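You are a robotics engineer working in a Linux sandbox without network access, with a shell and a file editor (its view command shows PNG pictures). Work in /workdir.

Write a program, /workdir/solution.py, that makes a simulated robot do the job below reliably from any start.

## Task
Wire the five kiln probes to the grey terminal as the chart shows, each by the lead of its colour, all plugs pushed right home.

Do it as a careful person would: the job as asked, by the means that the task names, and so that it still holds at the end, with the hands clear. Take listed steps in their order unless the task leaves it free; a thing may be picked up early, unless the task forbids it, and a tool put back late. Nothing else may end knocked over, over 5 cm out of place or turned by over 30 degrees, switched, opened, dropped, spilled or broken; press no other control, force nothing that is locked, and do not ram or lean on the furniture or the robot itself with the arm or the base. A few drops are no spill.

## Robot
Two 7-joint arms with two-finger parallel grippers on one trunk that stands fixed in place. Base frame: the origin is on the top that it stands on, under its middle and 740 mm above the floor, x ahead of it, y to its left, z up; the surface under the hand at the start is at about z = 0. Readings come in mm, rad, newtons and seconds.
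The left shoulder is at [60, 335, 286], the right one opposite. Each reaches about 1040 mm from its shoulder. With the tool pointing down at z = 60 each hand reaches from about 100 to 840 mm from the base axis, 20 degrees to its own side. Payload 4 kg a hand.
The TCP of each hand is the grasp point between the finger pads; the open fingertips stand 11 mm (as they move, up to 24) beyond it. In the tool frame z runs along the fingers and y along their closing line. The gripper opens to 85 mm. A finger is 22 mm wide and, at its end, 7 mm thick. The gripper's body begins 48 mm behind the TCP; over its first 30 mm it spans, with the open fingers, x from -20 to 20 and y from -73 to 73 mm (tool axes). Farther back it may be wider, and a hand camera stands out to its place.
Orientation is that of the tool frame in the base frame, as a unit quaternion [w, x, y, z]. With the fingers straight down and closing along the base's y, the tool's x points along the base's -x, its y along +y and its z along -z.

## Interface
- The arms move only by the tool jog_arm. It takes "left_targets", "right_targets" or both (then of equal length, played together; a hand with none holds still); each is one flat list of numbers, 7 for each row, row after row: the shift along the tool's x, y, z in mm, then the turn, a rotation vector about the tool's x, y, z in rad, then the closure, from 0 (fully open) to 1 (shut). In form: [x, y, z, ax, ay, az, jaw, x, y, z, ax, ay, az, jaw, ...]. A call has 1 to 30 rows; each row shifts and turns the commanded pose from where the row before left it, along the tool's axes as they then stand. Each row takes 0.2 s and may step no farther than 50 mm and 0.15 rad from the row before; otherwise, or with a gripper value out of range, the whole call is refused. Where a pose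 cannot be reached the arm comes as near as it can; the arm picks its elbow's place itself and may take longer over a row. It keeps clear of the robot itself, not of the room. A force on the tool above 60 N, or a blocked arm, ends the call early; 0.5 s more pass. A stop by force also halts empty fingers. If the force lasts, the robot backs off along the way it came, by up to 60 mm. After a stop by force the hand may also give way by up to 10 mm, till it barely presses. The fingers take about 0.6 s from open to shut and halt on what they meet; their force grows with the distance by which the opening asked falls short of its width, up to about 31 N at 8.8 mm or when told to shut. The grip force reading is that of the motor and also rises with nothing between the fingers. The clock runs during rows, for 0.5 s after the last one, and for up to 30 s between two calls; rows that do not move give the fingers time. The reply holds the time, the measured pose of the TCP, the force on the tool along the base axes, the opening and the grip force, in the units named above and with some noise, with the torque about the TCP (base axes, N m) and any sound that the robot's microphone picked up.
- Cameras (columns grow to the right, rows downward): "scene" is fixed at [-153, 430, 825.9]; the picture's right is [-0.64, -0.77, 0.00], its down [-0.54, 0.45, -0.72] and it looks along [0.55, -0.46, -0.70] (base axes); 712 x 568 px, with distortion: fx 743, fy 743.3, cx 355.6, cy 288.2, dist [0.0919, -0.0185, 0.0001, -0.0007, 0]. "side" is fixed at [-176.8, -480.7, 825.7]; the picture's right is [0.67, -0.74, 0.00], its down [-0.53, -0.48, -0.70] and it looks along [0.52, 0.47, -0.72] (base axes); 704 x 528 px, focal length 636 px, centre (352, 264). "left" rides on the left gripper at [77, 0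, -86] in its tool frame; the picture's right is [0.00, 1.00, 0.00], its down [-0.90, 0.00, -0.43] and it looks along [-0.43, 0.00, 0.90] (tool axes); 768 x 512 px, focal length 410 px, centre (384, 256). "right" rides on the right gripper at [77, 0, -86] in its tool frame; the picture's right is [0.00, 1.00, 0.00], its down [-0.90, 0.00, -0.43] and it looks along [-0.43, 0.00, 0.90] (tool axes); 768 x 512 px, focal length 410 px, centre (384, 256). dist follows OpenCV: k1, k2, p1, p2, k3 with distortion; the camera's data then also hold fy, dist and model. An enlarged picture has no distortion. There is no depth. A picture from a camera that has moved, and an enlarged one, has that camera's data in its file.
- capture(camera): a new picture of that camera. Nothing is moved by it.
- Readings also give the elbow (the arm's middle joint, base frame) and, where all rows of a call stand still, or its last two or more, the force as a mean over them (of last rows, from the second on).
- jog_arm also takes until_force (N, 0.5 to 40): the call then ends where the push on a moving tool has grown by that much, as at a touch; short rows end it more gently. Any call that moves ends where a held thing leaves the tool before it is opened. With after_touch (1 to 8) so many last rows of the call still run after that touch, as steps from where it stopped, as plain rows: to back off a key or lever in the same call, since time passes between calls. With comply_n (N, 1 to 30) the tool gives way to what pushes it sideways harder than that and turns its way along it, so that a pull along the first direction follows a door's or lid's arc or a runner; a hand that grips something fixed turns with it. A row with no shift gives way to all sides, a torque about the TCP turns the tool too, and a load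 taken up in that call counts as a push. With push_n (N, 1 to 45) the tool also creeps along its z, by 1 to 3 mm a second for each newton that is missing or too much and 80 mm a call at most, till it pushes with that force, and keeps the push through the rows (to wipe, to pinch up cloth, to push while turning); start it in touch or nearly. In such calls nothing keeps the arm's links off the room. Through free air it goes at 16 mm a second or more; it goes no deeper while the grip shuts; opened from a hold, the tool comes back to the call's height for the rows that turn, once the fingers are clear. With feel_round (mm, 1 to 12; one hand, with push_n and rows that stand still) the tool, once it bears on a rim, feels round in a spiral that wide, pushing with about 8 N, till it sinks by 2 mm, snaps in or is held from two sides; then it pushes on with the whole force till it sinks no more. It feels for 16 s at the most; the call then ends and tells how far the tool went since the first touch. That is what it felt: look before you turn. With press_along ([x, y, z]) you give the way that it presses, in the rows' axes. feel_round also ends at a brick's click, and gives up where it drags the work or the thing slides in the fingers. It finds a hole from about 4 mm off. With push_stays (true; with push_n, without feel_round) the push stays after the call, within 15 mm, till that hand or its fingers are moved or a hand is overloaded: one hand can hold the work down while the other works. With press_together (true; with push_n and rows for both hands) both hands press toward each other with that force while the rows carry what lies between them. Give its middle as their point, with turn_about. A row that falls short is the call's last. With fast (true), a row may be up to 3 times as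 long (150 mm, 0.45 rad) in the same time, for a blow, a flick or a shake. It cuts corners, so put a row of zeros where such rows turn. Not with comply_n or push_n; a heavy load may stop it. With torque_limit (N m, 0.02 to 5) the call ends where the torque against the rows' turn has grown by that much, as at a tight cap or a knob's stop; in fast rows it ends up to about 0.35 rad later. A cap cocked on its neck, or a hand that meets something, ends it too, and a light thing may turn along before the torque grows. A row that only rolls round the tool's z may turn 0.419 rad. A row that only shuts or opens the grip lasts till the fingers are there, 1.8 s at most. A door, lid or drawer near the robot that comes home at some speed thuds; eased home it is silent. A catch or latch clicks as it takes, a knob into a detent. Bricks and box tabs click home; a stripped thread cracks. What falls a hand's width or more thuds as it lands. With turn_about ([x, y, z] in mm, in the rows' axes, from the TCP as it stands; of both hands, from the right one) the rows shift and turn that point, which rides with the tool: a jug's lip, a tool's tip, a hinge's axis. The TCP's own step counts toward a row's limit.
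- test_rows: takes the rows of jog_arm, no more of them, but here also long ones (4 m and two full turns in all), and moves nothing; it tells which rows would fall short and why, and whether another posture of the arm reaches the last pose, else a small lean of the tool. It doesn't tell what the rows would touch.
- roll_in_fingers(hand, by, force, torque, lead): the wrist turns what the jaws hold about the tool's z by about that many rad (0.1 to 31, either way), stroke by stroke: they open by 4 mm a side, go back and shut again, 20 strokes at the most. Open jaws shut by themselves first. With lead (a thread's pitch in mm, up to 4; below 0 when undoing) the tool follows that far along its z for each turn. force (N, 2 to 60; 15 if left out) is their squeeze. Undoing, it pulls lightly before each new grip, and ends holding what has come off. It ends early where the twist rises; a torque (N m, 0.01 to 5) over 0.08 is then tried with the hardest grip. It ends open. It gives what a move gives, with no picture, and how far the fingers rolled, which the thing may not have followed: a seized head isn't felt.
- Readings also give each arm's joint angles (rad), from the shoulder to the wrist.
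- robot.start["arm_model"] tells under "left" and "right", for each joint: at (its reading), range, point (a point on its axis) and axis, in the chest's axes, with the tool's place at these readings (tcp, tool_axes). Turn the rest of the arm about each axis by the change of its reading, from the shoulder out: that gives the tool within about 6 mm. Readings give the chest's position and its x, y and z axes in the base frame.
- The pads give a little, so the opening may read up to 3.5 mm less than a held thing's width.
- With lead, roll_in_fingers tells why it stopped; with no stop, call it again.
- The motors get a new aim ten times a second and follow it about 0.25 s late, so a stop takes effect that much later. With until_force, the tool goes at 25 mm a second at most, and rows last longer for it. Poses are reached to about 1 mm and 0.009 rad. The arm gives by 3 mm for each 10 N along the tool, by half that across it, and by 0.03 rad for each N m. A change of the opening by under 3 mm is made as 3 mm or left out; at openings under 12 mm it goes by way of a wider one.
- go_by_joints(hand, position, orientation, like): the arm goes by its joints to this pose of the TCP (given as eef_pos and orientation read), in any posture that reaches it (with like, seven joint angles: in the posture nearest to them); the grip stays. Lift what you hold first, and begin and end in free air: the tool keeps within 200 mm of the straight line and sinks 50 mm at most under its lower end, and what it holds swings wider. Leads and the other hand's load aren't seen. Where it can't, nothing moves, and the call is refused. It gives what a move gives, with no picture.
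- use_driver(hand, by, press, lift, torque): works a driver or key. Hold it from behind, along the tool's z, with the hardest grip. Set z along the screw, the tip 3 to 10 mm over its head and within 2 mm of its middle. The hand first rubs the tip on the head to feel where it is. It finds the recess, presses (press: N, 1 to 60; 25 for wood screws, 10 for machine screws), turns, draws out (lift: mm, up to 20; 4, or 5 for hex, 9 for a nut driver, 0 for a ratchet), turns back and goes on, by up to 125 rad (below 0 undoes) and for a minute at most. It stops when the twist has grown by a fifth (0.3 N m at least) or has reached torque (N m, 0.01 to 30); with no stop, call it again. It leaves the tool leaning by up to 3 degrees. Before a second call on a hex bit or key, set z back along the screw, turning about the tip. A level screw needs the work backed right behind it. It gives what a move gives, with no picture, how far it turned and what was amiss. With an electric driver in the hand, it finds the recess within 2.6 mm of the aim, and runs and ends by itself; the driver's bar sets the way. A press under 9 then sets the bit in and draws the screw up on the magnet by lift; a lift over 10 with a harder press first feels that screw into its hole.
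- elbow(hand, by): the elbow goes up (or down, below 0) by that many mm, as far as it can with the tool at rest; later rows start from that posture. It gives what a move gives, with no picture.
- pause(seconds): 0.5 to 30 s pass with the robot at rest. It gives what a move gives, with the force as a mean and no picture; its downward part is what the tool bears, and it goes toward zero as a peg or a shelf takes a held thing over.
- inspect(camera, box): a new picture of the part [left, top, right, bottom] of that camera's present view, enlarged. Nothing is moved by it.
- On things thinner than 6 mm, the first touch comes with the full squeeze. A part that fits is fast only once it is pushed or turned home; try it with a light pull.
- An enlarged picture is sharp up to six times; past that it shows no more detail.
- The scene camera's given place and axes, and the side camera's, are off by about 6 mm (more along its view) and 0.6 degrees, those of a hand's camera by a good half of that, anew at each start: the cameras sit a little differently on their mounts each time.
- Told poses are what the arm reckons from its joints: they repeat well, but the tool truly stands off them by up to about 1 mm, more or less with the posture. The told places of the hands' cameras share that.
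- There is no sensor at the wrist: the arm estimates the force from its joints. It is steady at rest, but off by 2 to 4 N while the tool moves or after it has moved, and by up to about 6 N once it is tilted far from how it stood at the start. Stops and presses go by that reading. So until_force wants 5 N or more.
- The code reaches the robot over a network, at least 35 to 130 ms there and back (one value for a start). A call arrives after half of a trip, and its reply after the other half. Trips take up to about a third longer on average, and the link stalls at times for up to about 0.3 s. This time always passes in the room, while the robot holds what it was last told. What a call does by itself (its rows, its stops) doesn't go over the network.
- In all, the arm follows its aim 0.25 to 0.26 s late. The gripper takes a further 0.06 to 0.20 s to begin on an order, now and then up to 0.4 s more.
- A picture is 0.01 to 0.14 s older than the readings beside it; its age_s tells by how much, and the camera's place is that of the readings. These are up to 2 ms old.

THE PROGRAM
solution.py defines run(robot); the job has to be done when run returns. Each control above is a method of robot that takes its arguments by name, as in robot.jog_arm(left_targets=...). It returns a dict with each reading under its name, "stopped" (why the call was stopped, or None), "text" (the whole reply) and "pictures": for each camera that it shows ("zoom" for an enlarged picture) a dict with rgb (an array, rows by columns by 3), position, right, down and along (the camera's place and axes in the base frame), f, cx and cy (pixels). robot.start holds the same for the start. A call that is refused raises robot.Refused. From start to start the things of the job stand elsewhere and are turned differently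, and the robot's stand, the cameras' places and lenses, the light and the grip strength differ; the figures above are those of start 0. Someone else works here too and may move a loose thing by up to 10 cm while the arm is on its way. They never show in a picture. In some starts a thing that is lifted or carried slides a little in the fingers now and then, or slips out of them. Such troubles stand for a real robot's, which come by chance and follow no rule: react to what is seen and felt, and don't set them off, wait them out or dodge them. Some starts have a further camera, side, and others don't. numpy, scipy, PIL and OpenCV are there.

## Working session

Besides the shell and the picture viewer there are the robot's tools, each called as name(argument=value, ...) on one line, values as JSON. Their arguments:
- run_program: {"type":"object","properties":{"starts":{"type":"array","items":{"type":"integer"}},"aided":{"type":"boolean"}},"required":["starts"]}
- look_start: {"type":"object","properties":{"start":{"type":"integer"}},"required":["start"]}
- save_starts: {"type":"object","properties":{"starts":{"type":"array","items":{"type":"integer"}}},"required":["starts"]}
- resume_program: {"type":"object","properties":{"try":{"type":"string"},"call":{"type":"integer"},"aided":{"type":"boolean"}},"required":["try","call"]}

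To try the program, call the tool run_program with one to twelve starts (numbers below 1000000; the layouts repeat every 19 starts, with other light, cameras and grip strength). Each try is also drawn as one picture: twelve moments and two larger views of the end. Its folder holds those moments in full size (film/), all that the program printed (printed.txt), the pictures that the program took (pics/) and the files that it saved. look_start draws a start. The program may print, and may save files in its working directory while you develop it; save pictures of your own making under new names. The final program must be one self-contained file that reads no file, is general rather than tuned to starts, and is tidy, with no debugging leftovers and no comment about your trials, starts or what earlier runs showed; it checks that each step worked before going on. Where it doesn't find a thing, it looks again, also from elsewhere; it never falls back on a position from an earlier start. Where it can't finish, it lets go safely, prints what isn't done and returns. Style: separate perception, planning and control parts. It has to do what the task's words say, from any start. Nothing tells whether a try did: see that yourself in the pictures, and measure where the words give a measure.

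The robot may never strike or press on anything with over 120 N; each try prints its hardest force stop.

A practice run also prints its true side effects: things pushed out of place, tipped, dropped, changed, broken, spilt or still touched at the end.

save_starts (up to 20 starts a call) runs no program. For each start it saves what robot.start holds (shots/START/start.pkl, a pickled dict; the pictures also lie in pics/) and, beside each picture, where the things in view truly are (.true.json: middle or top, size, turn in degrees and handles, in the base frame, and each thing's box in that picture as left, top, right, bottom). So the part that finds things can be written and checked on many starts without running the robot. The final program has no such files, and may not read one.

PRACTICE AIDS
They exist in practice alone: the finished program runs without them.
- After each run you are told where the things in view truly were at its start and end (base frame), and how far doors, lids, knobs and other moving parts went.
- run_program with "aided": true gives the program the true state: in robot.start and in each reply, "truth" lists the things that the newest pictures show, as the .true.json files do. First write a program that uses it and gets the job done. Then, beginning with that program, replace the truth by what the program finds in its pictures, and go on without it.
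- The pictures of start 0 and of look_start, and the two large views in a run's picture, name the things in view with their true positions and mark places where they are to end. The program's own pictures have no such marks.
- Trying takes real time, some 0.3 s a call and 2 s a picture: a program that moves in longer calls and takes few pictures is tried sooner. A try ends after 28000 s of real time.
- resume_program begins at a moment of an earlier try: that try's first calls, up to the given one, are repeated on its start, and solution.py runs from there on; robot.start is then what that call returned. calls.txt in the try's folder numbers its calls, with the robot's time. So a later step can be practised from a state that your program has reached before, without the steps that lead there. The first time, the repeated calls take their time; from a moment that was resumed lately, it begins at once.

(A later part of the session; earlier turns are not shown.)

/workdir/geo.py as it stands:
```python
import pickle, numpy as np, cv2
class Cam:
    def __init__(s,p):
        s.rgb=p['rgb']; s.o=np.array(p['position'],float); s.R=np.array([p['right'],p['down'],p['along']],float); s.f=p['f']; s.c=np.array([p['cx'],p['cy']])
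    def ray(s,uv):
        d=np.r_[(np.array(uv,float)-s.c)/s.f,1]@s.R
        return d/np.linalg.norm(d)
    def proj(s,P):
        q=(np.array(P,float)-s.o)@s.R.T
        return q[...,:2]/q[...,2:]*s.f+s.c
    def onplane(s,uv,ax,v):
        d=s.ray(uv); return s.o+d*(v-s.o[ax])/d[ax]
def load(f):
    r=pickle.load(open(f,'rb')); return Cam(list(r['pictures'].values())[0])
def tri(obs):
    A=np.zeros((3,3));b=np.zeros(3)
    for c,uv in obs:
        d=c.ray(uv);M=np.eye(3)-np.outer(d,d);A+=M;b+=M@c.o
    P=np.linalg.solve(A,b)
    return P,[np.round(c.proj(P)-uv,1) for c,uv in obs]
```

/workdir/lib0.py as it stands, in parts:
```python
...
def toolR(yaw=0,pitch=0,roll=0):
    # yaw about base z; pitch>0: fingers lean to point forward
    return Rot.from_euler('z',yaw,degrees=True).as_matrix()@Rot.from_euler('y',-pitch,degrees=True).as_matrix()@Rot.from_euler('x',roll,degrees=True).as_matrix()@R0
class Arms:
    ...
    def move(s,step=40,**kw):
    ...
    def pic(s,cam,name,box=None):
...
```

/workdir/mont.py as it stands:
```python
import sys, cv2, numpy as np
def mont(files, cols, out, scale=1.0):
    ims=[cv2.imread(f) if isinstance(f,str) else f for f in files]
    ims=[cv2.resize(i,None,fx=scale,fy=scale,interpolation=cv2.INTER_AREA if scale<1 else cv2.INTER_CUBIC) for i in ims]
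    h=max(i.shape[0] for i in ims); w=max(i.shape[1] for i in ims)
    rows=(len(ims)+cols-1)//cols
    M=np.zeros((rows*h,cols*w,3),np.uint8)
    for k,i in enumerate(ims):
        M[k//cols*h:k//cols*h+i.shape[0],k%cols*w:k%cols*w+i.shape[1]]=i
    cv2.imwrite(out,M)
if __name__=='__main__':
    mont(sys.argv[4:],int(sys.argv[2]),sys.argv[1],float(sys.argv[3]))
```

```bash
cd /workdir; python3 - <<'E'
import pickle
r=pickle.load(open('runs/002_start0/c_l.pkl','rb')); print(r['truth'])
E
cat lib0.py > solution.py; cat >> solution.py <<'E'
def truth(A,name):
    r=A.r.capture(camera='side')
    r2=A.r.capture(camera='scene')
    for rr in (r,r2):
        T=rr['truth']; T=T['things'] if isinstance(T,dict) else T
        print('TRUTH',[(t['centre'],t.get('yaw'),t.get('tilt')) for t in T if t['name']==name])
def run(robot):
    A=Arms(robot)
    A.move(left=([334,232,120],toolR(90,0),0.62),right=([400,-200,300],toolR(0,0)))
    A.pic('left','a_l')
    A.move(left=([334,232,40],toolR(90,0)))
    A.pic('left','b_l')
    r=A.move(left=([334,232,15],toolR(90,0)),until_force=6,step=5)
    print(r['text'])
    z=r['left_eef_pos'][2]
    A.move(left=([334,232,z+2.5],toolR(90,0)))
    r=A.move(left=([334,232,z+2.5],toolR(90,0),1.0))
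    print(r['text'])
    A.pic('left','c_l')
    A.move(left=([334,232,120],toolR(90,0)))
    A.pic('left','d_l')
    truth(A,'red plug')
    zz=50+z+2.5-7.5
    A.move(left=([395,348,zz],toolR(0,0)),right=([400,150,110],toolR(90,20)),step=20)
    A.pic('left','e_l'); A.pic('left','e_lz',[288,340,480,512]); A.pic('right','e_r')
    truth(A,'red plug')
    A.move(left=([405,348,zz],toolR(0,0)))
    A.pic('left','f_lz',[288,340,480,512]); A.pic('right','f_r')
    for x in range(410,450,4):
        r=A.move(left=([x,348,zz],toolR(0,0)),until_force=25)
        print(r['left_torque'],[l for l in r['text'].split('\n') if 'sound' in l or 'stop' in l])
        if r['stopped']: break
    print(r['text'])
    A.pic('left','g_lz',[288,340,480,512]); A.pic('right','g_r')
    truth(A,'red plug')
E
```

```text
[{'name': 'red lead', 'centre': [337.0, -18.0, 3.0], 'corners': [[338.0, -245.0, 7.0], [334.0, 209.0, 7.0], [334.0, 209.0, 7.0], [338.0, -245.0, 7.0]], 'top_z': 7.0}, {'name': 'red plug', 'centre': [334.0, 242.0, 7.0], 'size': [15.0, 15.0, 70.0], 'yaw': 1.0, 'tilt': 90, 'foot_top_z': [-1.0, 16.0]}, {'name': 'red plug', 'centre': [339.0, -278.0, 7.0], 'size': [15.0, 15.0, 70.0], 'yaw': -180.0, 'tilt': 90, 'foot_top_z': [-1.0, 16.0]}, {'name': 'yellow lead', 'centre': [165.0, -3.0, 3.0], 'corners': [[185.0, -229.0, 7.0], [146.0, 223.0, 7.0], [146.0, 223.0, 7.0], [185.0, -229.0, 7.0]], 'top_z': 7.0}, {'name': 'yellow plug', 'centre': [143.0, 256.0, 7.0], 'size': [15.0, 15.0, 70.0], 'yaw': -176.0, 'tilt': 90, 'foot_top_z': [-1.0, 16.0]}, {'name': 'yellow plug', 'centre': [188.0, -262.0, 7.0], 'size': [15.0, 15.0, 70.0], 'yaw': 5.0, 'tilt': 90, 'foot_top_z': [-1.0, 16.0]}, {'name': 'green lead', 'centre': [295.0, -13.0, 3.0], 'corners': [[301.0, -240.0, 7.0], [289.0, 214.0, 7.0], [289.0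, 214.0, 7.0], [301.0, -240.0, 7.0]], 'top_z': 7.0}, {'name': 'green plug', 'centre': [288.0, 247.0, 7.0], 'size': [15.0, 15.0, 70.0], 'yaw': -179.0, 'tilt': 90, 'foot_top_z': [-1.0, 16.0]}, {'name': 'green plug', 'centre': [302.0, -273.0, 7.0], 'size': [15.0, 15.0, 70.0], 'yaw': 2.0, 'tilt': 90, 'foot_top_z': [-1.0, 16.0]}, {'name': 'black lead', 'centre': [417.0, -31.0, 3.0], 'corners': [[424.0, 196.0, 7.0], [424.0, 196.0, 7.0], [412.0, -258.0, 7.0], [412.0, -258.0, 7.0]], 'top_z': 7.0}, {'name': 'black plug', 'centre': [425.0, 229.0, 7.0], 'size': [15.0, 15.0, 70.0], 'yaw': 178.0, 'tilt': 90, 'foot_top_z': [-1.0, 16.0]}, {'name': 'black plug', 'centre': [412.0, -291.0, 7.0], 'size': [15.0, 15.0, 70.0], 'yaw': -1.0, 'tilt': 90, 'foot_top_z': [-1.0, 16.0]}, {'name': 'blue lead', 'centre': [267.0, -135.0, 3.0], 'corners': [[288.0, -361.0, 7.0], [245.0, 91.0, 7.0], [245.0, 91.0, 7.0], [288.0, -361.0, 7.0]], 'top_z': 7.0}, {'name': 'blue plug', 'centre': [242.0, 123.0, 7.0], 'size': [15.0, 15.0, 70.0], 'yaw': 6.0, 'tilt': 90, 'foot_top_z': [-1.0, 16.0]}, {'name': 'blue plug', 'centre': [291.0, -394.0, 7.0], 'size': [15.0, 15.0, 70.0], 'yaw': -175.0, 'tilt': 90, 'foot_top_z': [-1.0, 16.0]}, {'name': 'wiring chart', 'centre': [715.0, -57.0, 133.0], 'size': [420.0, 193.0, 265.0], 'yaw': -90.0, 'tilt': 0, 'foot_top_z': [0.0, 265.0]}]
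```

run_program(starts=[0], aided=true)

```text
start 0: the program ran to its end; ended at 25 s after 35 calls; force stops 0; side effects: kiln red lead a is still touched; picture: runs/003_start0/film.png
truly, at the start (base frame, mm): red lead middle [337.0, -18.0, 3.0]; red plug middle [334.0, 242.0, 7.0], turned 1.0 degrees; red plug middle [339.0, -278.0, 7.0], turned -180.0 degrees; yellow lead middle [165.0, -3.0, 3.0]; yellow plug middle [143.0, 256.0, 7.0], turned -176.0 degrees; yellow plug middle [188.0, -262.0, 7.0], turned 5.0 degrees; green lead middle [295.0, -13.0, 3.0]; green plug middle [288.0, 247.0, 7.0], turned -179.0 degrees; green plug middle [302.0, -273.0, 7.0], turned 2.0 degrees; black lead middle [417.0, -31.0, 3.0]; black plug middle [425.0, 229.0, 7.0], turned 178.0 degrees; black plug middle [412.0, -291.0, 7.0], turned -1.0 degrees; blue lead middle [267.0, -135.0, 3.0]; blue plug middle [242.0, 123.0, 7.0], turned 6.0 degrees; blue plug middle [291.0, -394.0, 7.0], turned -175.0 degrees; wiring chart middle [715.0, -57.0, 133.0], turned -90.0 degrees
truly, at the end (base frame, mm): red lead middle [332.0, 169.0, 13.0]; red plug middle [451.0, 350.0, 50.0], turned -90.0 degrees; red plug middle [322.0, -86.0, 8.0], turned -174.0 degrees; yellow lead middle [165.0, -3.0, 3.0]; yellow plug middle [143.0, 256.0, 7.0], turned -176.0 degrees; yellow plug middle [188.0, -262.0, 7.0], turned 5.0 degrees; green lead middle [295.0, -13.0, 3.0]; green plug middle [288.0, 247.0, 8.0], turned -179.0 degrees; green plug middle [302.0, -273.0, 7.0], turned 2.0 degrees; black lead middle [417.0, -31.0, 3.0]; black plug middle [425.0, 229.0, 7.0], turned 178.0 degrees; black plug middle [412.0, -291.0, 7.0], turned -1.0 degrees; blue lead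 middle [267.0, -135.0, 3.0]; blue plug middle [242.0, 123.0, 7.0], turned 6.0 degrees; blue plug middle [291.0, -394.0, 7.0], turned -175.0 degrees; wiring chart middle [715.0, -57.0, 133.0], turned -90.0 degrees
, -1.4] op 14.8 30.7 [-0.513, 0.621, -0.637, 2.093, 0.634, 0.627, 2.574]
[0.12, -0.08, 0.1] []
move 1 rows real 1.4 t 20.0 stopped None []
    left [426.  348.   68.4] [425.3, 349.6, 67.9] [-0.001, 0.0, 1.0, 0.0] F [-4.6, 3.5, -1.3] op 14.8 31.1 [-0.511, 0.627, -0.639, 2.082, 0.632, 0.634, 2.578]
[0.01, -0.13, 0.17] []
move 1 rows real 2.5 t 20.8 stopped None []
    left [430.  348.   68.4] [427.6, 349.6, 68.2] [-0.003, -0.001, 1.0, 0.001] F [-7.2, 4.1, 0.7] op 14.8 30.7 [-0.508, 0.632, -0.639, 2.072, 0.63, 0.644, 2.58]
[0.02, -0.11, 0.18] []
move 1 rows real 1.6 t 21.7 stopped None []
    left [434.  348.   68.4] [433.0, 349.5, 68.2] [-0.001, -0.001, 1.0, 0.001] F [-4.4, 5.2, 0.4] op 14.8 30.4 [-0.506, 0.639, -0.639, 2.056, 0.63, 0.649, 2.583]
[-0.23, -0.24, 0.15] []
move 1 rows real 1.6 t 22.5 stopped None []
    left [438.  348.   68.4] [434.2, 349.6, 68.4] [-0.003, 0.0, 1.0, 0.001] F [-10.5, 5.4, 2.3] op 14.8 30.7 [-0.506, 0.642, -0.641, 2.047, 0.627, 0.66, 2.585]
[-0.26, -0.41, 0.14] []
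move 1 rows real 1.7 t 23.3 stopped None []
    left [442.  348.   68.4] [435.4, 349.7, 68.3] [-0.006, 0.001, 1.0, 0.001] F [-15.2, 3.6, 4.0] op 14.8 31.0 [-0.506, 0.648, -0.644, 2.039, 0.623, 0.672, 2.592]
[-0.13, -0.44, 0.12] []
move 1 rows real 1.5 t 24.1 stopped None []
    left [446.  348.   68.4] [441.4, 349.8, 68.4] [-0.005, 0.001, 1.0, 0.001] F [-10.0, 5.5, 2.3] op 14.8 30.4 [-0.504, 0.654, -0.644, 2.021, 0.623, 0.679, 2.595]
[-0.42, -0.25, 0.07] []
time_s: 24.1
left_eef_pos: [441.4, 349.8, 68.4]
left_orientation: [-0.005, 0.001, 1.0, 0.001]
left_force: [-10.0, 5.5, 2.3]
left_torque: [-0.42, -0.25, 0.07]
left_opening: 14.8
left_grasp_force: 30.4
left_joint angles: [-0.504, 0.654, -0.644, 2.021, 0.623, 0.679, 2.595]
left_elbow: [278.8, 458.0, 621.9]
right_eef_pos: [400.2, 150.0, 109.5]
right_orientation: [0.12, -0.696, 0.697, 0.122]
right_force: [0.1, 0.6, -0.2]
right_torque: [-0.13, 0.03, -0.01]
right_opening: 85.1
right_grasp_force: 0.0
right_joint angles: [0.225, 1.094, -1.246, 1.566, 1.096, 0.942, 3.065]
right_elbow: [424.0, -257.0, 484.0]
left joints allow a turn about the tool's z of: [1.047, -6.283]
chest position: [-0.1, -0.1, 285.8]
chest axes: [[1.0, 0.0, 0.0001], [0.0, 1.0, 0.0], [-0.0001, 0.0, 1.0]]
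pic g_lz 1.4 (512, 768, 3) 1219.2 384.0 -250.0 None
pic g_r 1.3 (512, 768, 3) 409.6 384.0 256.0 None
TRUTH [([451.0, 350.0, 50.0], -90.0, 90), ([322.0, -86.0, 8.0], -174.0, 90)]
TRUTH [([451.0, 350.0, 50.0], -90.0, 90), ([322.0, -86.0, 8.0], -174.0, 90)]
```

```bash
cd /workdir; R=runs/003_start0; grep -v "^right_\|^chest\|elbow\|^left_j" $R/printed.txt | head -75 | cut -c1-200; python3 mont.py view/a.png 3 0.85 $R/{a_l,b_l,c_l,d_l,e_l,e_lz,e_r,f_lz,f_r,g_lz,g_r}.png
```

```text
move 12 rows real 2.2 t 3.0 stopped None []
    left [334. 232. 120.] [333.6, 231.8, 120.5] [0.001, 0.708, -0.706, 0.0] F [0.9, 1.3, -0.3] op 32.0 0.1 [0.099, 0.295, -0.29, 2.262, 0.145, 0.602, 1.07]
    right [ 400. -200.  300.] [400.0, -199.9, 299.3] [0.0, 0.0, 1.0, 0.0] F [0.2, 1.1, 0.0] op 85.1 0.1 [-0.55, 0.382, -1.251, 1.693, 0.372, 1.339, 2.375]
pic a_l 1.4 (512, 768, 3) 409.6 384.0 256.0 None
move 2 rows real 0.8 t 4.2 stopped None []
    left [334. 232.  40.] [333.4, 231.9, 40.2] [0.002, 0.708, -0.706, -0.001] F [0.3, 2.6, -0.5] op 32.0 0.0 [0.211, 0.524, -0.164, 2.351, 0.283, 0.288, 0.941]
pic b_l 1.1 (512, 768, 3) 409.6 384.0 256.0 None
move 5 rows real 1.5 t 6.0 stopped stopped in row 5 (left hand): the force on the tool changed by as much as was asked; the commanded pose now lies on the row's line, as far along as the tool got []
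    left [334. 232.  15.] [334.0, 231.6, 23.4] [0.0, 0.708, -0.706, 0.0] F [-1.5, 1.0, 1.1] op 32.0 0.1 [0.246, 0.574, -0.122, 2.361, 0.305, 0.218, 0.92]
time_s: 6.0
left_eef_pos: [334.0, 231.6, 23.4]
left_orientation: [0.0, 0.708, -0.706, 0.0]
left_force: [-1.5, 1.0, 1.1]
left_torque: [-0.2, -0.27, 0.17]
left_opening: 32.0
left_grasp_force: 0.1
left joints allow a turn about the tool's z of: [3.142, -5.585]
stopped in row 5 (left hand): the force on the tool changed by as much as was asked; the commanded pose now lies on the row's line, as far along as the tool got
move 1 rows real 1.6 t 6.8 stopped None []
    left [334.  232.   25.9] [334.0, 233.0, 25.9] [0.001, 0.708, -0.706, 0.0] F [-0.5, 0.7, -1.4] op 32.0 0.0 [0.237, 0.567, -0.129, 2.361, 0.305, 0.229, 0.925]
move 1 rows real 1.1 t 7.8 stopped None []
    left [334.  232.   25.9] [334.2, 233.0, 25.8] [0.001, 0.708, -0.706, 0.0] F [-0.4, 0.8, -1.5] op 14.8 31.1 [0.237, 0.567, -0.129, 2.361, 0.305, 0.229, 0.925]
time_s: 7.8
left_eef_pos: [334.2, 233.0, 25.8]
left_orientation: [0.001, 0.708, -0.706, 0.0]
left_force: [-0.4, 0.8, -1.5]
left_mean force: [-0.46, 0.71, -1.48]
left_torque: [-0.26, -0.17, 0.1]
left_opening: 14.8
left_grasp_force: 31.1
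left joints allow a turn about the tool's z of: [3.142, -5.585]
pic c_l 1.3 (512, 768, 3) 409.6 384.0 256.0 None
move 3 rows real 2.5 t 9.1 stopped None []
    left [334. 232. 120.] [333.0, 232.1, 120.7] [0.001, 0.708, -0.706, 0.0] F [0.5, 2.4, -1.3] op 14.8 30.9 [0.072, 0.298, -0.325, 2.264, 0.164, 0.602, 1.052]
pic d_l 1.4 (512, 768, 3) 409.6 384.0 256.0 None
TRUTH [([333.0, 242.0, 103.0], 2.0, 90), ([339.0, -261.0, 7.0], -179.0, 90)]
TRUTH [([333.0, 242.0, 103.0], 2.0, 90), ([339.0, -261.0, 7.0], -179.0, 90)]
move 20 rows real 11.5 t 14.1 stopped None []
    left [395.  348.   68.4] [395.3, 348.1, 68.2] [0.0, 0.003, 1.0, -0.001] F [-1.6, 0.5, 0.8] op 14.8 31.0 [-0.525, 0.581, -0.637, 2.176, 0.641, 0.574, 2.56]
    right [400. 150. 110.] [399.7, 150.7, 109.6] [-0.12, 0.697, -0.697, -0.122] F [0.1, 0.5, -0.5] op 85.1 0.1 [0.225, 1.096, -1.246, 1.562, 1.094, 0.944, 3.068]
pic e_l 1.4 (512, 768, 3) 409.6 384.0 256.0 None
pic e_lz 1.4 (512, 768, 3) 1219.2 384.0 -250.0 None
pic e_r 1.3 (512, 768, 3) 409.6 384.0 256.0 None
TRUTH [([405.0, 348.0, 50.0], -88.0, 90), ([323.0, -98.0, 8.0], -173.0, 90)]
TRUTH [([405.0, 348.0, 50.0], -88.0, 90), ([323.0, -98.0, 8.0], -173.0, 90)]
move 1 rows real 1.4 t 15.6 stopped None []
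    left [405.  348.   68.4] [405.6, 348.0, 68.0] [0.0, 0.002, 1.0, -0.002] F [-0.3, 1.4, -1.2] op 14.8 31.3 [-0.522, 0.597, -0.639, 2.145, 0.635, 0.593, 2.567]
pic f_lz 1.4 (512, 768, 3) 1219.2 384.0 -250.0 None
pic f_r 1.3 (512, 768, 3) 409.6 384.0 256.0 None
move 1 rows real 1.5 t 16.7 stopped None []
    left [410.  348.   68.4] [410.0, 347.7, 68.3] [0.0, 0.002, 1.0, -0.001] F [0.7, 1.8, -0.9] op 14.8 30.2 [-0.518, 0.602, -0.639, 2.133, 0.635, 0.602, 2.569]
[-0.23, 0.19, 0.07] []
move 1 rows real 1.6 t 17.6 stopped None []
    left [414.  348.   68.4] [414.2, 348.2, 68.0] [0.0, 0.002, 1.0, -0.001] F [-0.5, 0.9, -1.8] op 14.8 31.1 [-0.517, 0.609, -0.639, 2.119, 0.635, 0.609, 2.571]
[-0.07, -0.01, -0.01] []
move 1 rows real 1.5 t 18.4 stopped None []
    left [418.  348.   68.4] [417.4, 348.6, 67.6] [-0.001, 0.002, 1.0, -0.001] F [-2.7, 0.6, -1.4] op 14.8 31.2 [-0.515, 0.614, -0.639, 2.108, 0.634, 0.616, 2.574]
[-0.01, -0.19, 0.07] []
move 1 rows real 1.6 t 19.2 stopped None []
    left [422.  348.   68.4] [422.3, 349.3, 67.9] [0.0, 0.0, 1.0, 0.0] F [-2.4, 1.9, -1.4] op 14.8 30.7 [-0.513, 0.621, -0.637, 2.093, 0.634, 0.627, 2.574]
[0.12, -0.08, 0.1] []
move 1 rows real 1.4 t 20.0 stopped None []
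    left [426.  348.   68.4] [425.3, 349.6, 67.9] [-0.001, 0.0, 1.0, 0.0] F [-4.6, 3.5, -1.3] op 14.8 31.1 [-0.511, 0.627, -0.639, 2.082, 0.632, 0.634, 2.578]
[0.01, -0.13, 0.17] []
move 1 rows real 2.5 t 20.8 stopped None []
    left [430.  348.   68.4] [427.6, 349.6, 68.2] [-0.003, -0.001, 1.0, 0.001] F [-7.2, 4.1, 0.7] op 14.8 30.7 [-0.508, 0.632, -0.639, 2.072, 0.63, 0.644, 2.58]
[0.02, -0.11, 0.18] []
move 1 rows real 1.6 t 21.7 stopped None []
    left [434.  348.   68.4] [433.0, 349.5, 68.2] [-0.001, -0.001, 1.0, 0.001] F [-4.4, 5.2, 0.4] op 14.8 30.4 [-0.506, 0.639, -0.639, 2.056, 0.63, 0.649, 2.583]
[-0.23, -0.24, 0.15] []
move 1 rows real 1.6 t 22.5 stopped None []
    left [438.  348.   68.4] [434.2, 349.6, 68.4] [-0.003, 0.0, 1.0, 0.001] F [-10.5, 5.4, 2.3] op 14.8 30.7 [-0.506, 0.642, -0.641, 2.047, 0.627, 0.66, 2.585]
[-0.26, -0.41, 0.14] []
move 1 rows real 1.7 t 23.3 stopped None []
    left [442.  348.   68.4] [435.4, 349.7, 68.3] [-0.006, 0.001, 1.0, 0.001] F [-15.2, 3.6, 4.0] op 14.8 31.0 [-0.506, 0.648, -0.644, 2.039, 0.623, 0.672, 2.592]
```

View /workdir/view/a.png

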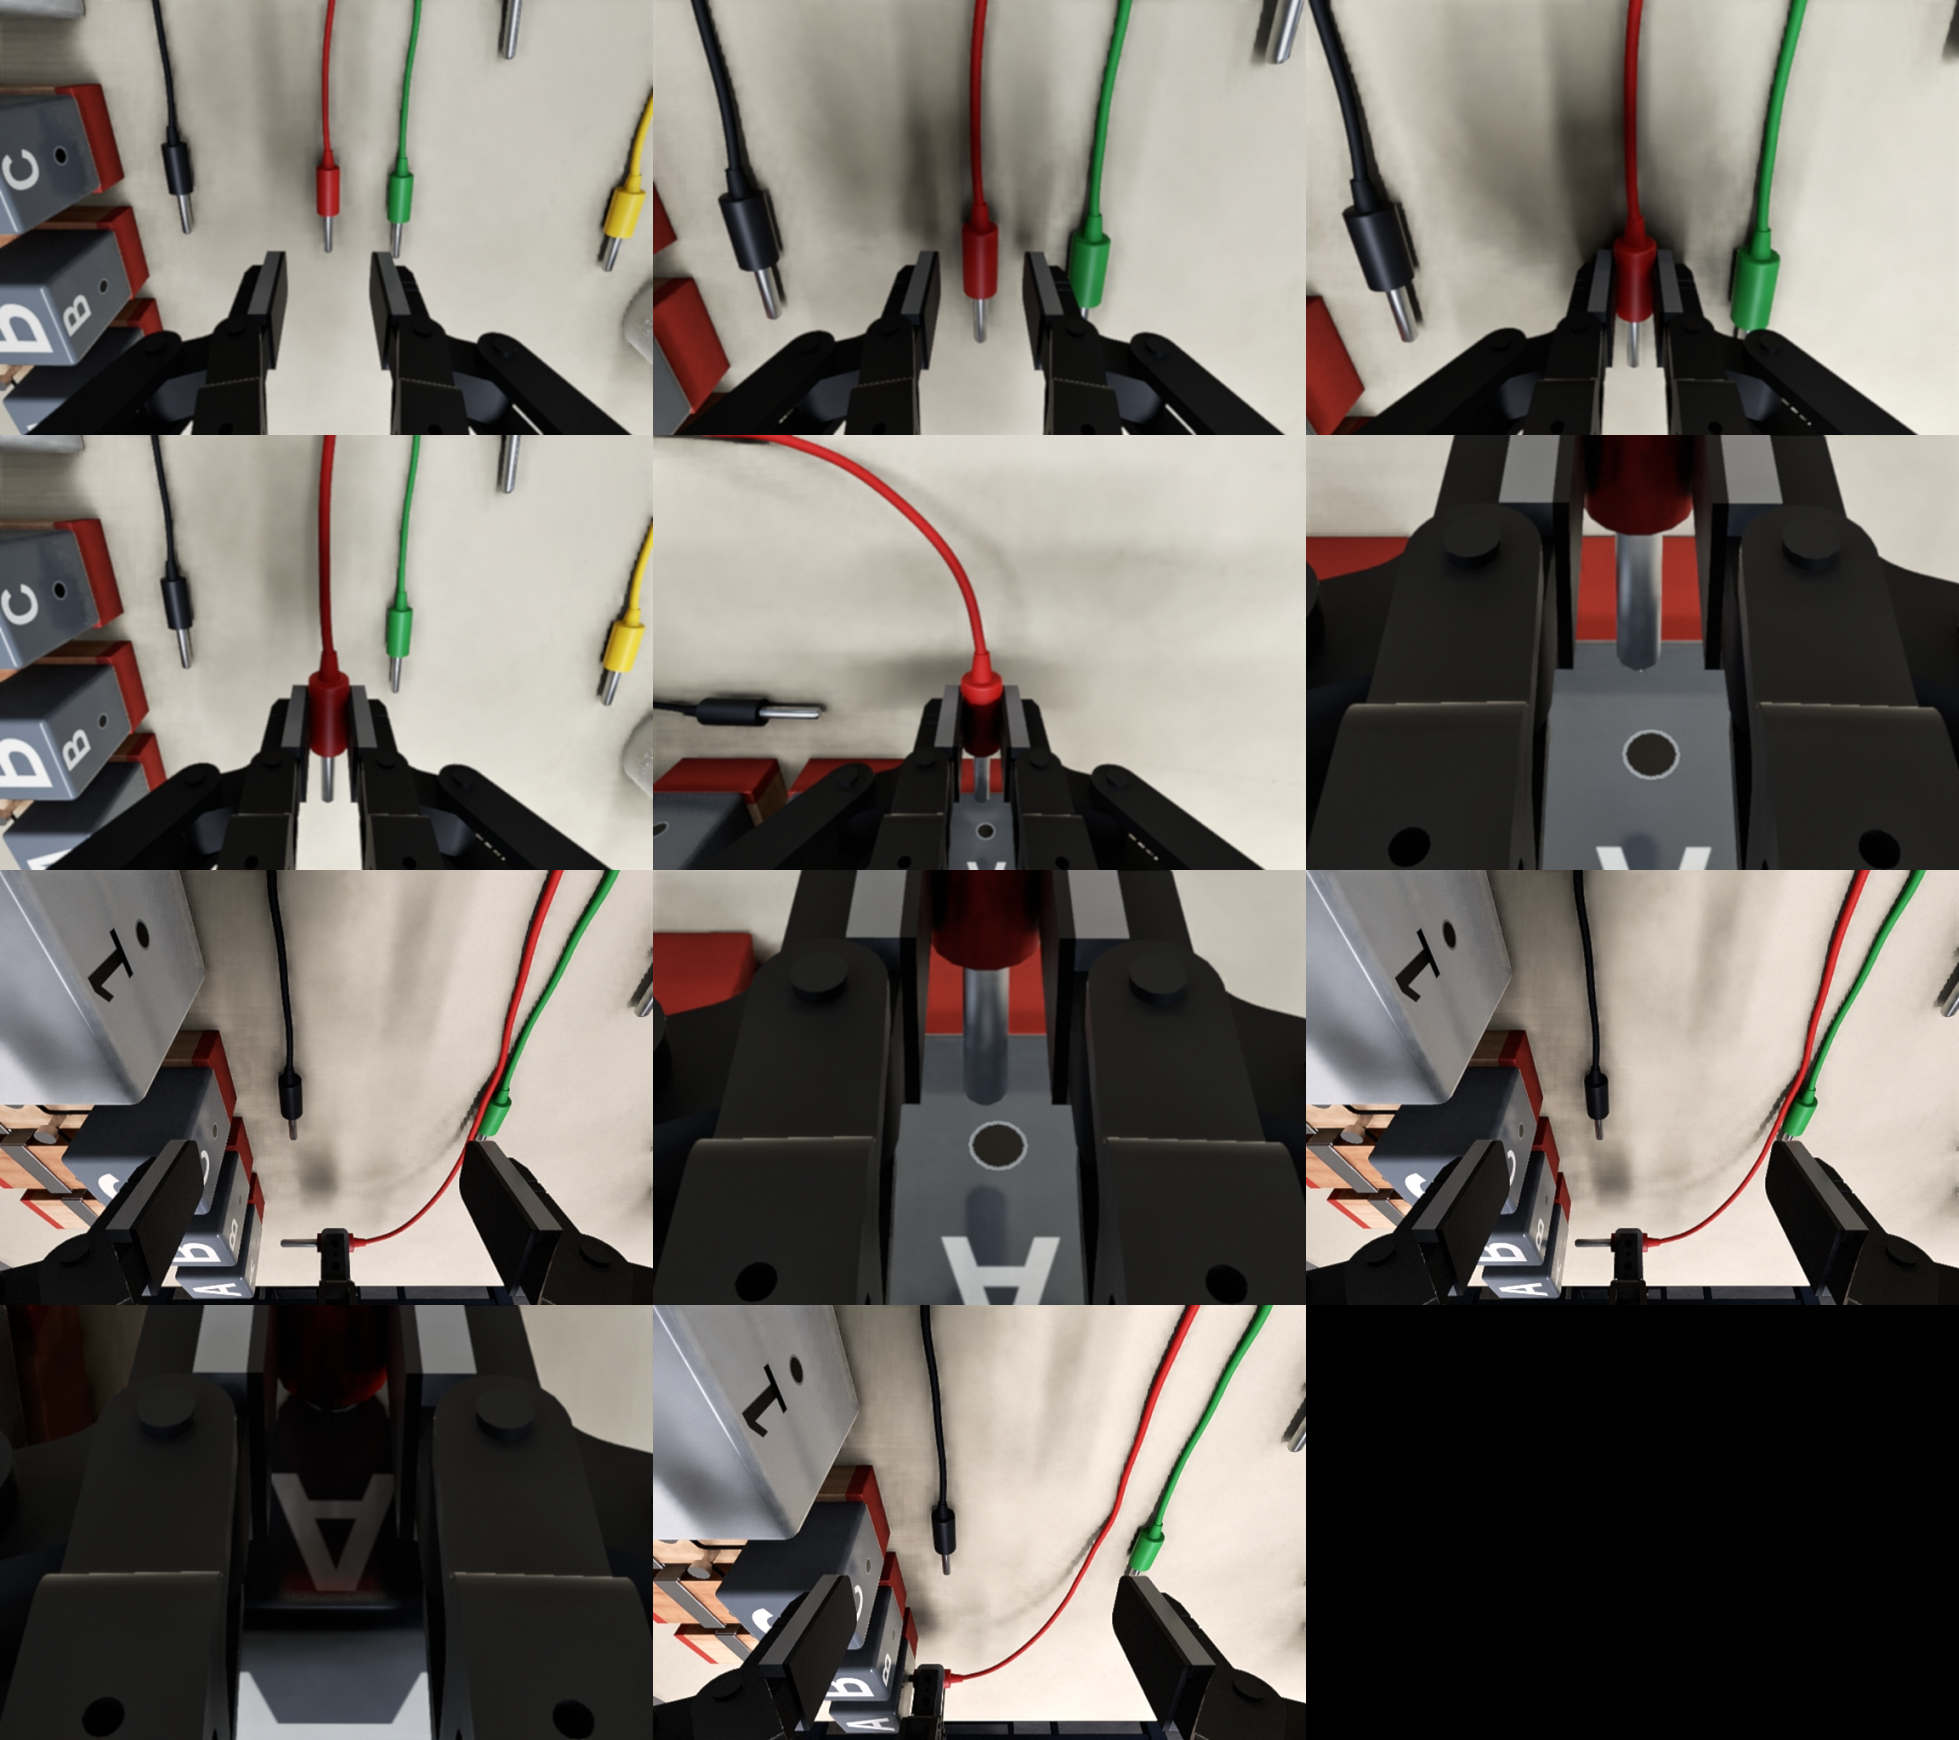

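```bash
cd /workdir; tail -8 runs/003_start0/calls.txt; cat lib0.py > solution.py; cat >> solution.py <<'E'
def truth(A,name):
    r2=A.r.capture(camera='scene')
    print('TRUTH',[(t['centre'],t.get('yaw'),t.get('tilt')) for t in r2['truth'] if t['name']==name])
def run(robot):
    A=Arms(robot)
    A.jaw['left']=1.0
    A.p['left']=np.array([446,348,68.4]); A.R['left']=toolR(0,0)
    for x in range(448,464,2):
        r=A.move(left=([x,349.5,68.4],toolR(0,0)))
        print(r['left_torque'],[l for l in r['text'].split('\n') if 'sound' in l or 'stop' in l or 'hear' in l])
        if r['left_force'][0]<-35: break
    truth(A,'red plug')
    r=A.move(left=([443,349.5,68.4],toolR(0,0)))
    r=A.move(left=([443,349.5,68.4],toolR(0,0),0.7))
    A.move(left=([440,349.5,130],toolR(0,0)))
    A.pic('left','a_l'); A.pic('left','a_lz',[288,200,480,328])
    A.move(left=([500,349.5,130],toolR(0,0)))
    A.pic('left','b_l'); A.pic('left','b_lz',[288,20,480,148])
    truth(A,'red plug')
    # outline of the left gripper as the right camera sees it
    A.move(left=([450,200,200],toolR(90,0),1.0),right=([450,-80,260],toolR(70,45)))
    for j in (1.0,0.82,0.65,0.4,0.0):
        A.move(left=([450,200,200],toolR(90,0),j))
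        A.pic('right','p%d'%(j*100))
    A.move(left=([450,200,200],toolR(0,0),0.7))
    A.pic('right','q')
    A.move(left=([400,450,350],toolR(0,0)),right=([400,-100,200],toolR(0,0)))
    for tgt,yaw in (([143,246,26],90),([142,299,26],90),([185,337,26],90),([200,-250,26],-90),([440,274,68],0)):
        rows=A.rows('right',np.array([tgt[0],tgt[1],130.]),toolR(yaw,0),0.7,12)+[[0,0,(130-tgt[2])/4,0,0,0,0.7]]*4
        t0=time.time()
        r=robot.test_rows(right_targets=[float(x) for q in rows for x in q])
        print(tgt,time.time()-t0,{k:v for k,v in r.items() if k!='truth'})
E
```

```text
28 21.7 s jog_arm
29 22.5 s jog_arm
30 23.3 s jog_arm
31 24.1 s jog_arm
32 24.2 s inspect
33 24.4 s capture
34 24.5 s capture
35 24.6 s capture
```

resume_program(try="003_start0", call=31, aided=true)

```text
start 0: the program ran to its end; ended at 52 s after 37 calls; force stops 0; side effects: none; picture: runs/004_start0/film.png
truly, at the start (base frame, mm): red lead middle [337.0, -18.0, 3.0]; red plug middle [334.0, 242.0, 7.0], turned 1.0 degrees; red plug middle [339.0, -278.0, 7.0], turned -180.0 degrees; yellow lead middle [165.0, -3.0, 3.0]; yellow plug middle [143.0, 256.0, 7.0], turned -176.0 degrees; yellow plug middle [188.0, -262.0, 7.0], turned 5.0 degrees; green lead middle [295.0, -13.0, 3.0]; green plug middle [288.0, 247.0, 7.0], turned -179.0 degrees; green plug middle [302.0, -273.0, 7.0], turned 2.0 degrees; black lead middle [417.0, -31.0, 3.0]; black plug middle [425.0, 229.0, 7.0], turned 178.0 degrees; black plug middle [412.0, -291.0, 7.0], turned -1.0 degrees; blue lead middle [267.0, -135.0, 3.0]; blue plug middle [242.0, 123.0, 7.0], turned 6.0 degrees; blue plug middle [291.0, -394.0, 7.0], turned -175.0 degrees; wiring chart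 middle [715.0, -57.0, 133.0], turned -90.0 degrees
truly, at the end (base frame, mm): red lead middle [335.0, 169.0, 12.0]; red plug middle [455.0, 350.0, 50.0], turned -86.0 degrees; red plug middle [322.0, -86.0, 8.0], turned -174.0 degrees; yellow lead middle [165.0, -3.0, 3.0]; yellow plug middle [143.0, 256.0, 7.0], turned -176.0 degrees; yellow plug middle [188.0, -262.0, 7.0], turned 5.0 degrees; green lead middle [295.0, -13.0, 3.0]; green plug middle [288.0, 247.0, 8.0], turned -179.0 degrees; green plug middle [302.0, -273.0, 7.0], turned 2.0 degrees; black lead middle [417.0, -31.0, 3.0]; black plug middle [425.0, 229.0, 7.0], turned 178.0 degrees; black plug middle [412.0, -291.0, 7.0], turned -1.0 degrees; blue lead middle [267.0, -135.0, 3.0]; blue plug middle [242.0, 123.0, 7.0], turned 6.0 degrees; blue plug middle [291.0, -394.0, 7.0], turned -175.0 degrees; wiring chart middle [715.0, -57.0, 133.0], turned -90.0 degrees
ic p0 1.2 (512, 768, 3) 409.6 384.0 256.0 None
move 12 rows real 2.6 t 48.2 stopped None []
    left [450. 200. 200.] [450.1, 200.7, 199.7] [0.001, 0.003, 1.0, 0.0] F [1.5, 2.3, -3.3] op 25.2 0.0 [-0.25, 0.483, -0.815, 1.77, 0.4, 1.059, 2.44]
pic q 1.8 (512, 768, 3) 409.6 384.0 256.0 None
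move 11 rows real 2.7 t 51.2 stopped None []
    left [400. 450. 350.] [400.3, 450.2, 349.4] [0.002, 0.002, 1.0, -0.001] F [1.6, 0.2, -1.0] op 25.2 0.0 [-1.326, 0.389, -1.395, 1.571, 0.382, 1.499, 3.065]
    right [ 400. -100.  200.] [400.0, -100.3, 199.1] [0.003, 0.002, 1.0, 0.002] F [-0.6, 1.3, -0.1] op 85.1 0.1 [-0.164, 0.661, -1.21, 1.772, 0.672, 1.187, 1.894]
[143, 246, 26] 0.24526000022888184 {'stopped': None, 'text': 'every row is in reach', 'every row is in reach': '', 'pictures': {}}
[142, 299, 26] 0.8135747909545898 {'stopped': None, 'text': "right hand would fall short: row 12 (row 12: the arm would meet the robot's body; short by 40.0 mm and 0.14 rad; no clear posture reaches the last pose from here)", 'right hand would fall short': "row 12 (row 12: the arm would meet the robot's body; short by 40.0 mm and 0.14 rad; no clear posture reaches the last pose from here)", 'pictures': {}}
[185, 337, 26] 0.758155345916748 {'stopped': None, 'text': "right hand would fall short: row 12 (row 12: the arm would meet the robot's body; short by 17.0 mm and 0.052 rad; no clear posture reaches the last pose from here; it does with the tool turned by [0.192, 0.192, 0.0] rad about the base axes)", 'right hand would fall short': "row 12 (row 12: the arm would meet the robot's body; short by 17.0 mm and 0.052 rad; no clear posture reaches the last pose from here; it does with the tool turned by [0.192, 0.192, 0.0] rad about the base axes)", 'pictures': {}}
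[200, -250, 26] 0.6350555419921875 {'stopped': None, 'text': 'right hand would fall short: row 12, 13, 14, 15, 16 (row 12: joint 4 at its end (1 is at the shoulder); short by 17.0 mm and 0.105 rad; no clear posture reaches the last pose from here; it does with the tool turned by [0.0, 0.262, 0.0] rad about the base axes)', 'right hand would fall short': 'row 12, 13, 14, 15, 16 (row 12: joint 4 at its end (1 is at the shoulder); short by 17.0 mm and 0.105 rad; no clear posture reaches the last pose from here; it does with the tool turned by [0.0, 0.262, 0.0] rad about the base axes)', 'pictures': {}}
[440, 274, 68] 0.2413160800933838 {'stopped': None, 'text': 'every row is in reach', 'every row is in reach': '', 'pictures': {}}
```

```bash
cd /workdir; R=runs/004_start0; head -42 $R/printed.txt | cut -c1-150; python3 mont.py view/a.png 3 0.85 $R/{a_l,a_lz,b_l,b_lz,p100,p65,p0,q}.png
```

```text
move 1 rows real 1.6 t 24.9 stopped None []
    left [448.  349.5  68.4] [443.2, 349.8, 68.3] [-0.004, 0.002, 1.0, 0.0] F [-10.8, 3.2, 2.5] op 14.8 31.0 [-0.504, 0.658, -0.646, 2.016, 0.623, 0.6
[-0.35, -0.39, -0.02] []
move 1 rows real 2.1 t 25.8 stopped None []
    left [450.  349.5  68.4] [444.9, 349.9, 68.4] [-0.004, 0.002, 1.0, 0.0] F [-10.5, 3.7, 2.3] op 14.8 30.9 [-0.504, 0.661, -0.646, 2.011, 0.623, 0.6
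[-0.4, -0.28, -0.02] ['heard: snap']
move 1 rows real 1.3 t 26.6 stopped None []
    left [452.  349.5  68.4] [446.0, 349.9, 68.2] [-0.005, 0.002, 1.0, 0.0] F [-13.4, 3.7, 4.2] op 14.8 30.5 [-0.504, 0.663, -0.648, 2.005, 0.621, 0.6
[-0.43, -0.31, -0.03] []
move 1 rows real 1.3 t 27.4 stopped None []
    left [454.  349.5  68.4] [446.0, 349.9, 68.2] [-0.006, 0.002, 1.0, 0.0] F [-15.8, 3.4, 5.1] op 14.8 31.0 [-0.504, 0.663, -0.648, 2.004, 0.621, 0.6
[-0.42, -0.3, -0.02] []
move 1 rows real 1.2 t 28.2 stopped None []
    left [456.  349.5  68.4] [446.2, 349.9, 68.2] [-0.009, 0.002, 1.0, 0.001] F [-18.9, 3.4, 5.9] op 14.8 30.7 [-0.503, 0.667, -0.648, 1.998, 0.618, 0
[-0.36, -0.21, -0.01] []
move 1 rows real 1.3 t 29.0 stopped None []
    left [458.  349.5  68.4] [446.3, 349.9, 68.2] [-0.01, 0.002, 1.0, 0.001] F [-21.4, 3.0, 6.6] op 14.8 31.0 [-0.503, 0.67, -0.649, 1.993, 0.616, 0.7
[-0.36, -0.15, -0.01] []
move 1 rows real 1.2 t 29.9 stopped None []
    left [460.  349.5  68.4] [446.3, 349.8, 68.3] [-0.015, 0.003, 1.0, 0.001] F [-26.1, 2.8, 7.6] op 14.8 31.0 [-0.501, 0.675, -0.651, 1.984, 0.613, 0
[-0.42, 0.02, -0.02] []
move 1 rows real 1.3 t 30.7 stopped None []
    left [462.  349.5  68.4] [446.4, 349.8, 68.2] [-0.016, 0.003, 1.0, 0.001] F [-28.2, 2.5, 8.8] op 14.8 30.4 [-0.501, 0.677, -0.651, 1.981, 0.611, 0
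[-0.42, 0.09, -0.01] []
TRUTH [([455.0, 350.0, 50.0], -89.0, 90), ([322.0, -86.0, 8.0], -174.0, 90)]
move 1 rows real 1.8 t 31.7 stopped None []
    left [443.  349.5  68.4] [446.0, 349.9, 67.4] [-0.002, 0.001, 1.0, -0.001] F [4.8, 4.1, -4.4] op 14.8 30.2 [-0.506, 0.661, -0.646, 2.014, 0.628, 0
move 1 rows real 1.7 t 33.3 stopped None []
    left [443.  349.5  68.4] [446.0, 349.9, 67.4] [-0.002, 0.001, 1.0, -0.001] F [-0.7, 3.2, -0.9] op 25.6 0.0 [-0.506, 0.661, -0.646, 2.012, 0.628, 0
move 2 rows real 0.9 t 34.3 stopped None []
    left [440.  349.5 130. ] [440.1, 349.8, 130.0] [0.001, 0.001, 1.0, 0.001] F [-0.3, 1.6, -1.0] op 25.6 0.1 [-0.602, 0.539, -0.77, 1.972, 0.508, 0.8
pic a_l 1.3 (512, 768, 3) 409.6 384.0 256.0 None
pic a_lz 1.2 (512, 768, 3) 1638.3 384.0 224.0 None
move 2 rows real 1.1 t 35.6 stopped None []
    left [500.  349.5 130. ] [500.8, 349.0, 129.4] [-0.002, 0.002, 1.0, 0.0] F [-2.2, 1.0, 0.1] op 25.6 0.0 [-0.527, 0.649, -0.738, 1.77, 0.531, 0.935
pic b_l 1.3 (512, 768, 3) 409.6 384.0 256.0 None
pic b_lz 1.0 (512, 768, 3) 1638.3 384.0 944.0 None
TRUTH [([455.0, 350.0, 50.0], -86.0, 91), ([322.0, -86.0, 8.0], -174.0, 90)]
move 12 rows real 3.0 t 39.2 stopped None []
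    left [450. 200. 200.] [450.1, 200.4, 199.5] [0.002, -0.706, 0.708, 0.001] F [0.2, 2.8, -1.4] op 0.0 25.3 [0.017, 0.393, -0.414, 1.777, 0.188, 1.00
    right [450. -80. 260.] [448.8, -81.2, 258.9] [0.315, -0.532, 0.755, 0.219] F [0.6, 1.1, 0.6] op 85.1 0.0 [-0.782, 1.045, -1.78, 2.098, 1.155, 0.69
move 1 rows real 0.9 t 40.0 stopped None []
```

View /workdir/view/a.png

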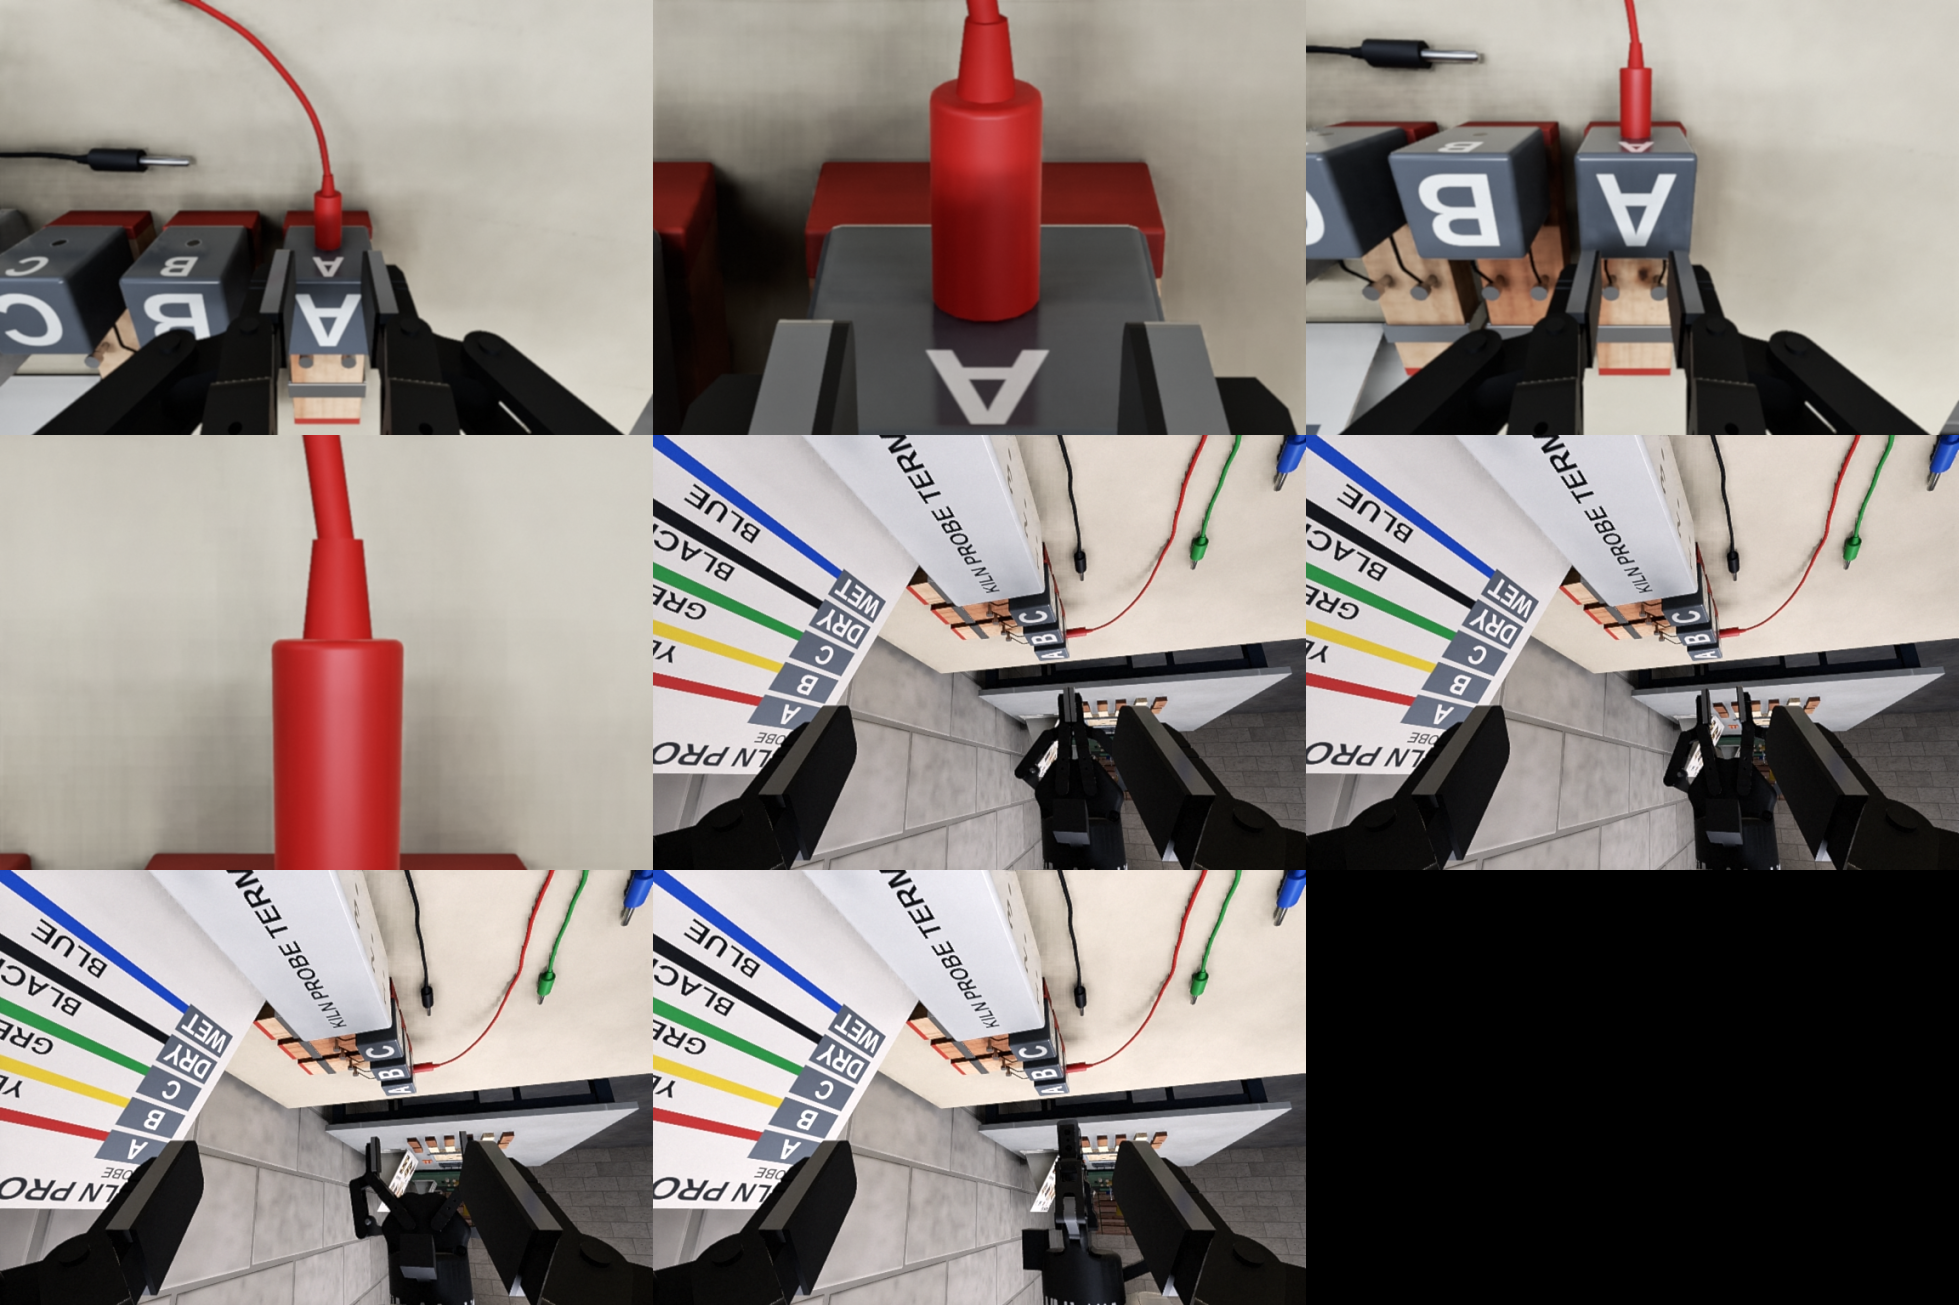

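```bash
cd /workdir; python3 - <<'E'
from geo import *
from mont import mont
R='runs/004_start0/'
out=[]
for n,yy in (('p100',190),('p82',190),('p65',190),('q',170)):
    c=load(R+n+'.pkl')
    xs=np.arange(-110,110,0.5); zs=np.arange(160,-40,-0.5)
    X,Z=np.meshgrid(xs,zs)
    P=np.stack([450+X,np.full_like(X,yy),200+Z],-1)
    uv=(c.proj(P)-0.5).astype(np.float32)
    im=cv2.remap(c.rgb,uv[...,0],uv[...,1],cv2.INTER_CUBIC)[...,::-1]
    im=(255*(im/255.)**0.5).astype(np.uint8).copy()
    for x in range(-100,101,20): cv2.line(im,(int((x+110)*2),0),(int((x+110)*2),400),(0,255,0) if x else (0,0,255),1); cv2.putText(im,str(x),(int((x+110)*2),395),0,0.35,(0,0,255))
    for z in range(-20,161,20): cv2.line(im,(0,int((160-z)*2)),(440,int((160-z)*2)),(0,255,0) if z else (0,0,255),1); cv2.putText(im,str(z),(0,int((160-z)*2)),0,0.35,(0,0,255))
    out.append(im)
mont(out,2,'view/a.png',1.7)
E
cat lib0.py > solution.py; cat >> solution.py <<'E'
def run(robot):
    A=Arms(robot)
    A.move(left=([290,190,400],toolR(0,-10)),right=([290,-190,400],toolR(0,-10)))
    A.pic('left','top_l');A.pic('right','top_r')
    A.move(left=([300,170,300],toolR(0,35)),right=([300,-170,300],toolR(0,35)))
    A.pic('left','chart_l');A.pic('right','chart_r')
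    A.move(left=([300,170,230],toolR(0,12)),right=([300,-170,230],toolR(0,12)))
    A.pic('left','face_l');A.pic('right','face_r')
E
```

```text
(no output)
```

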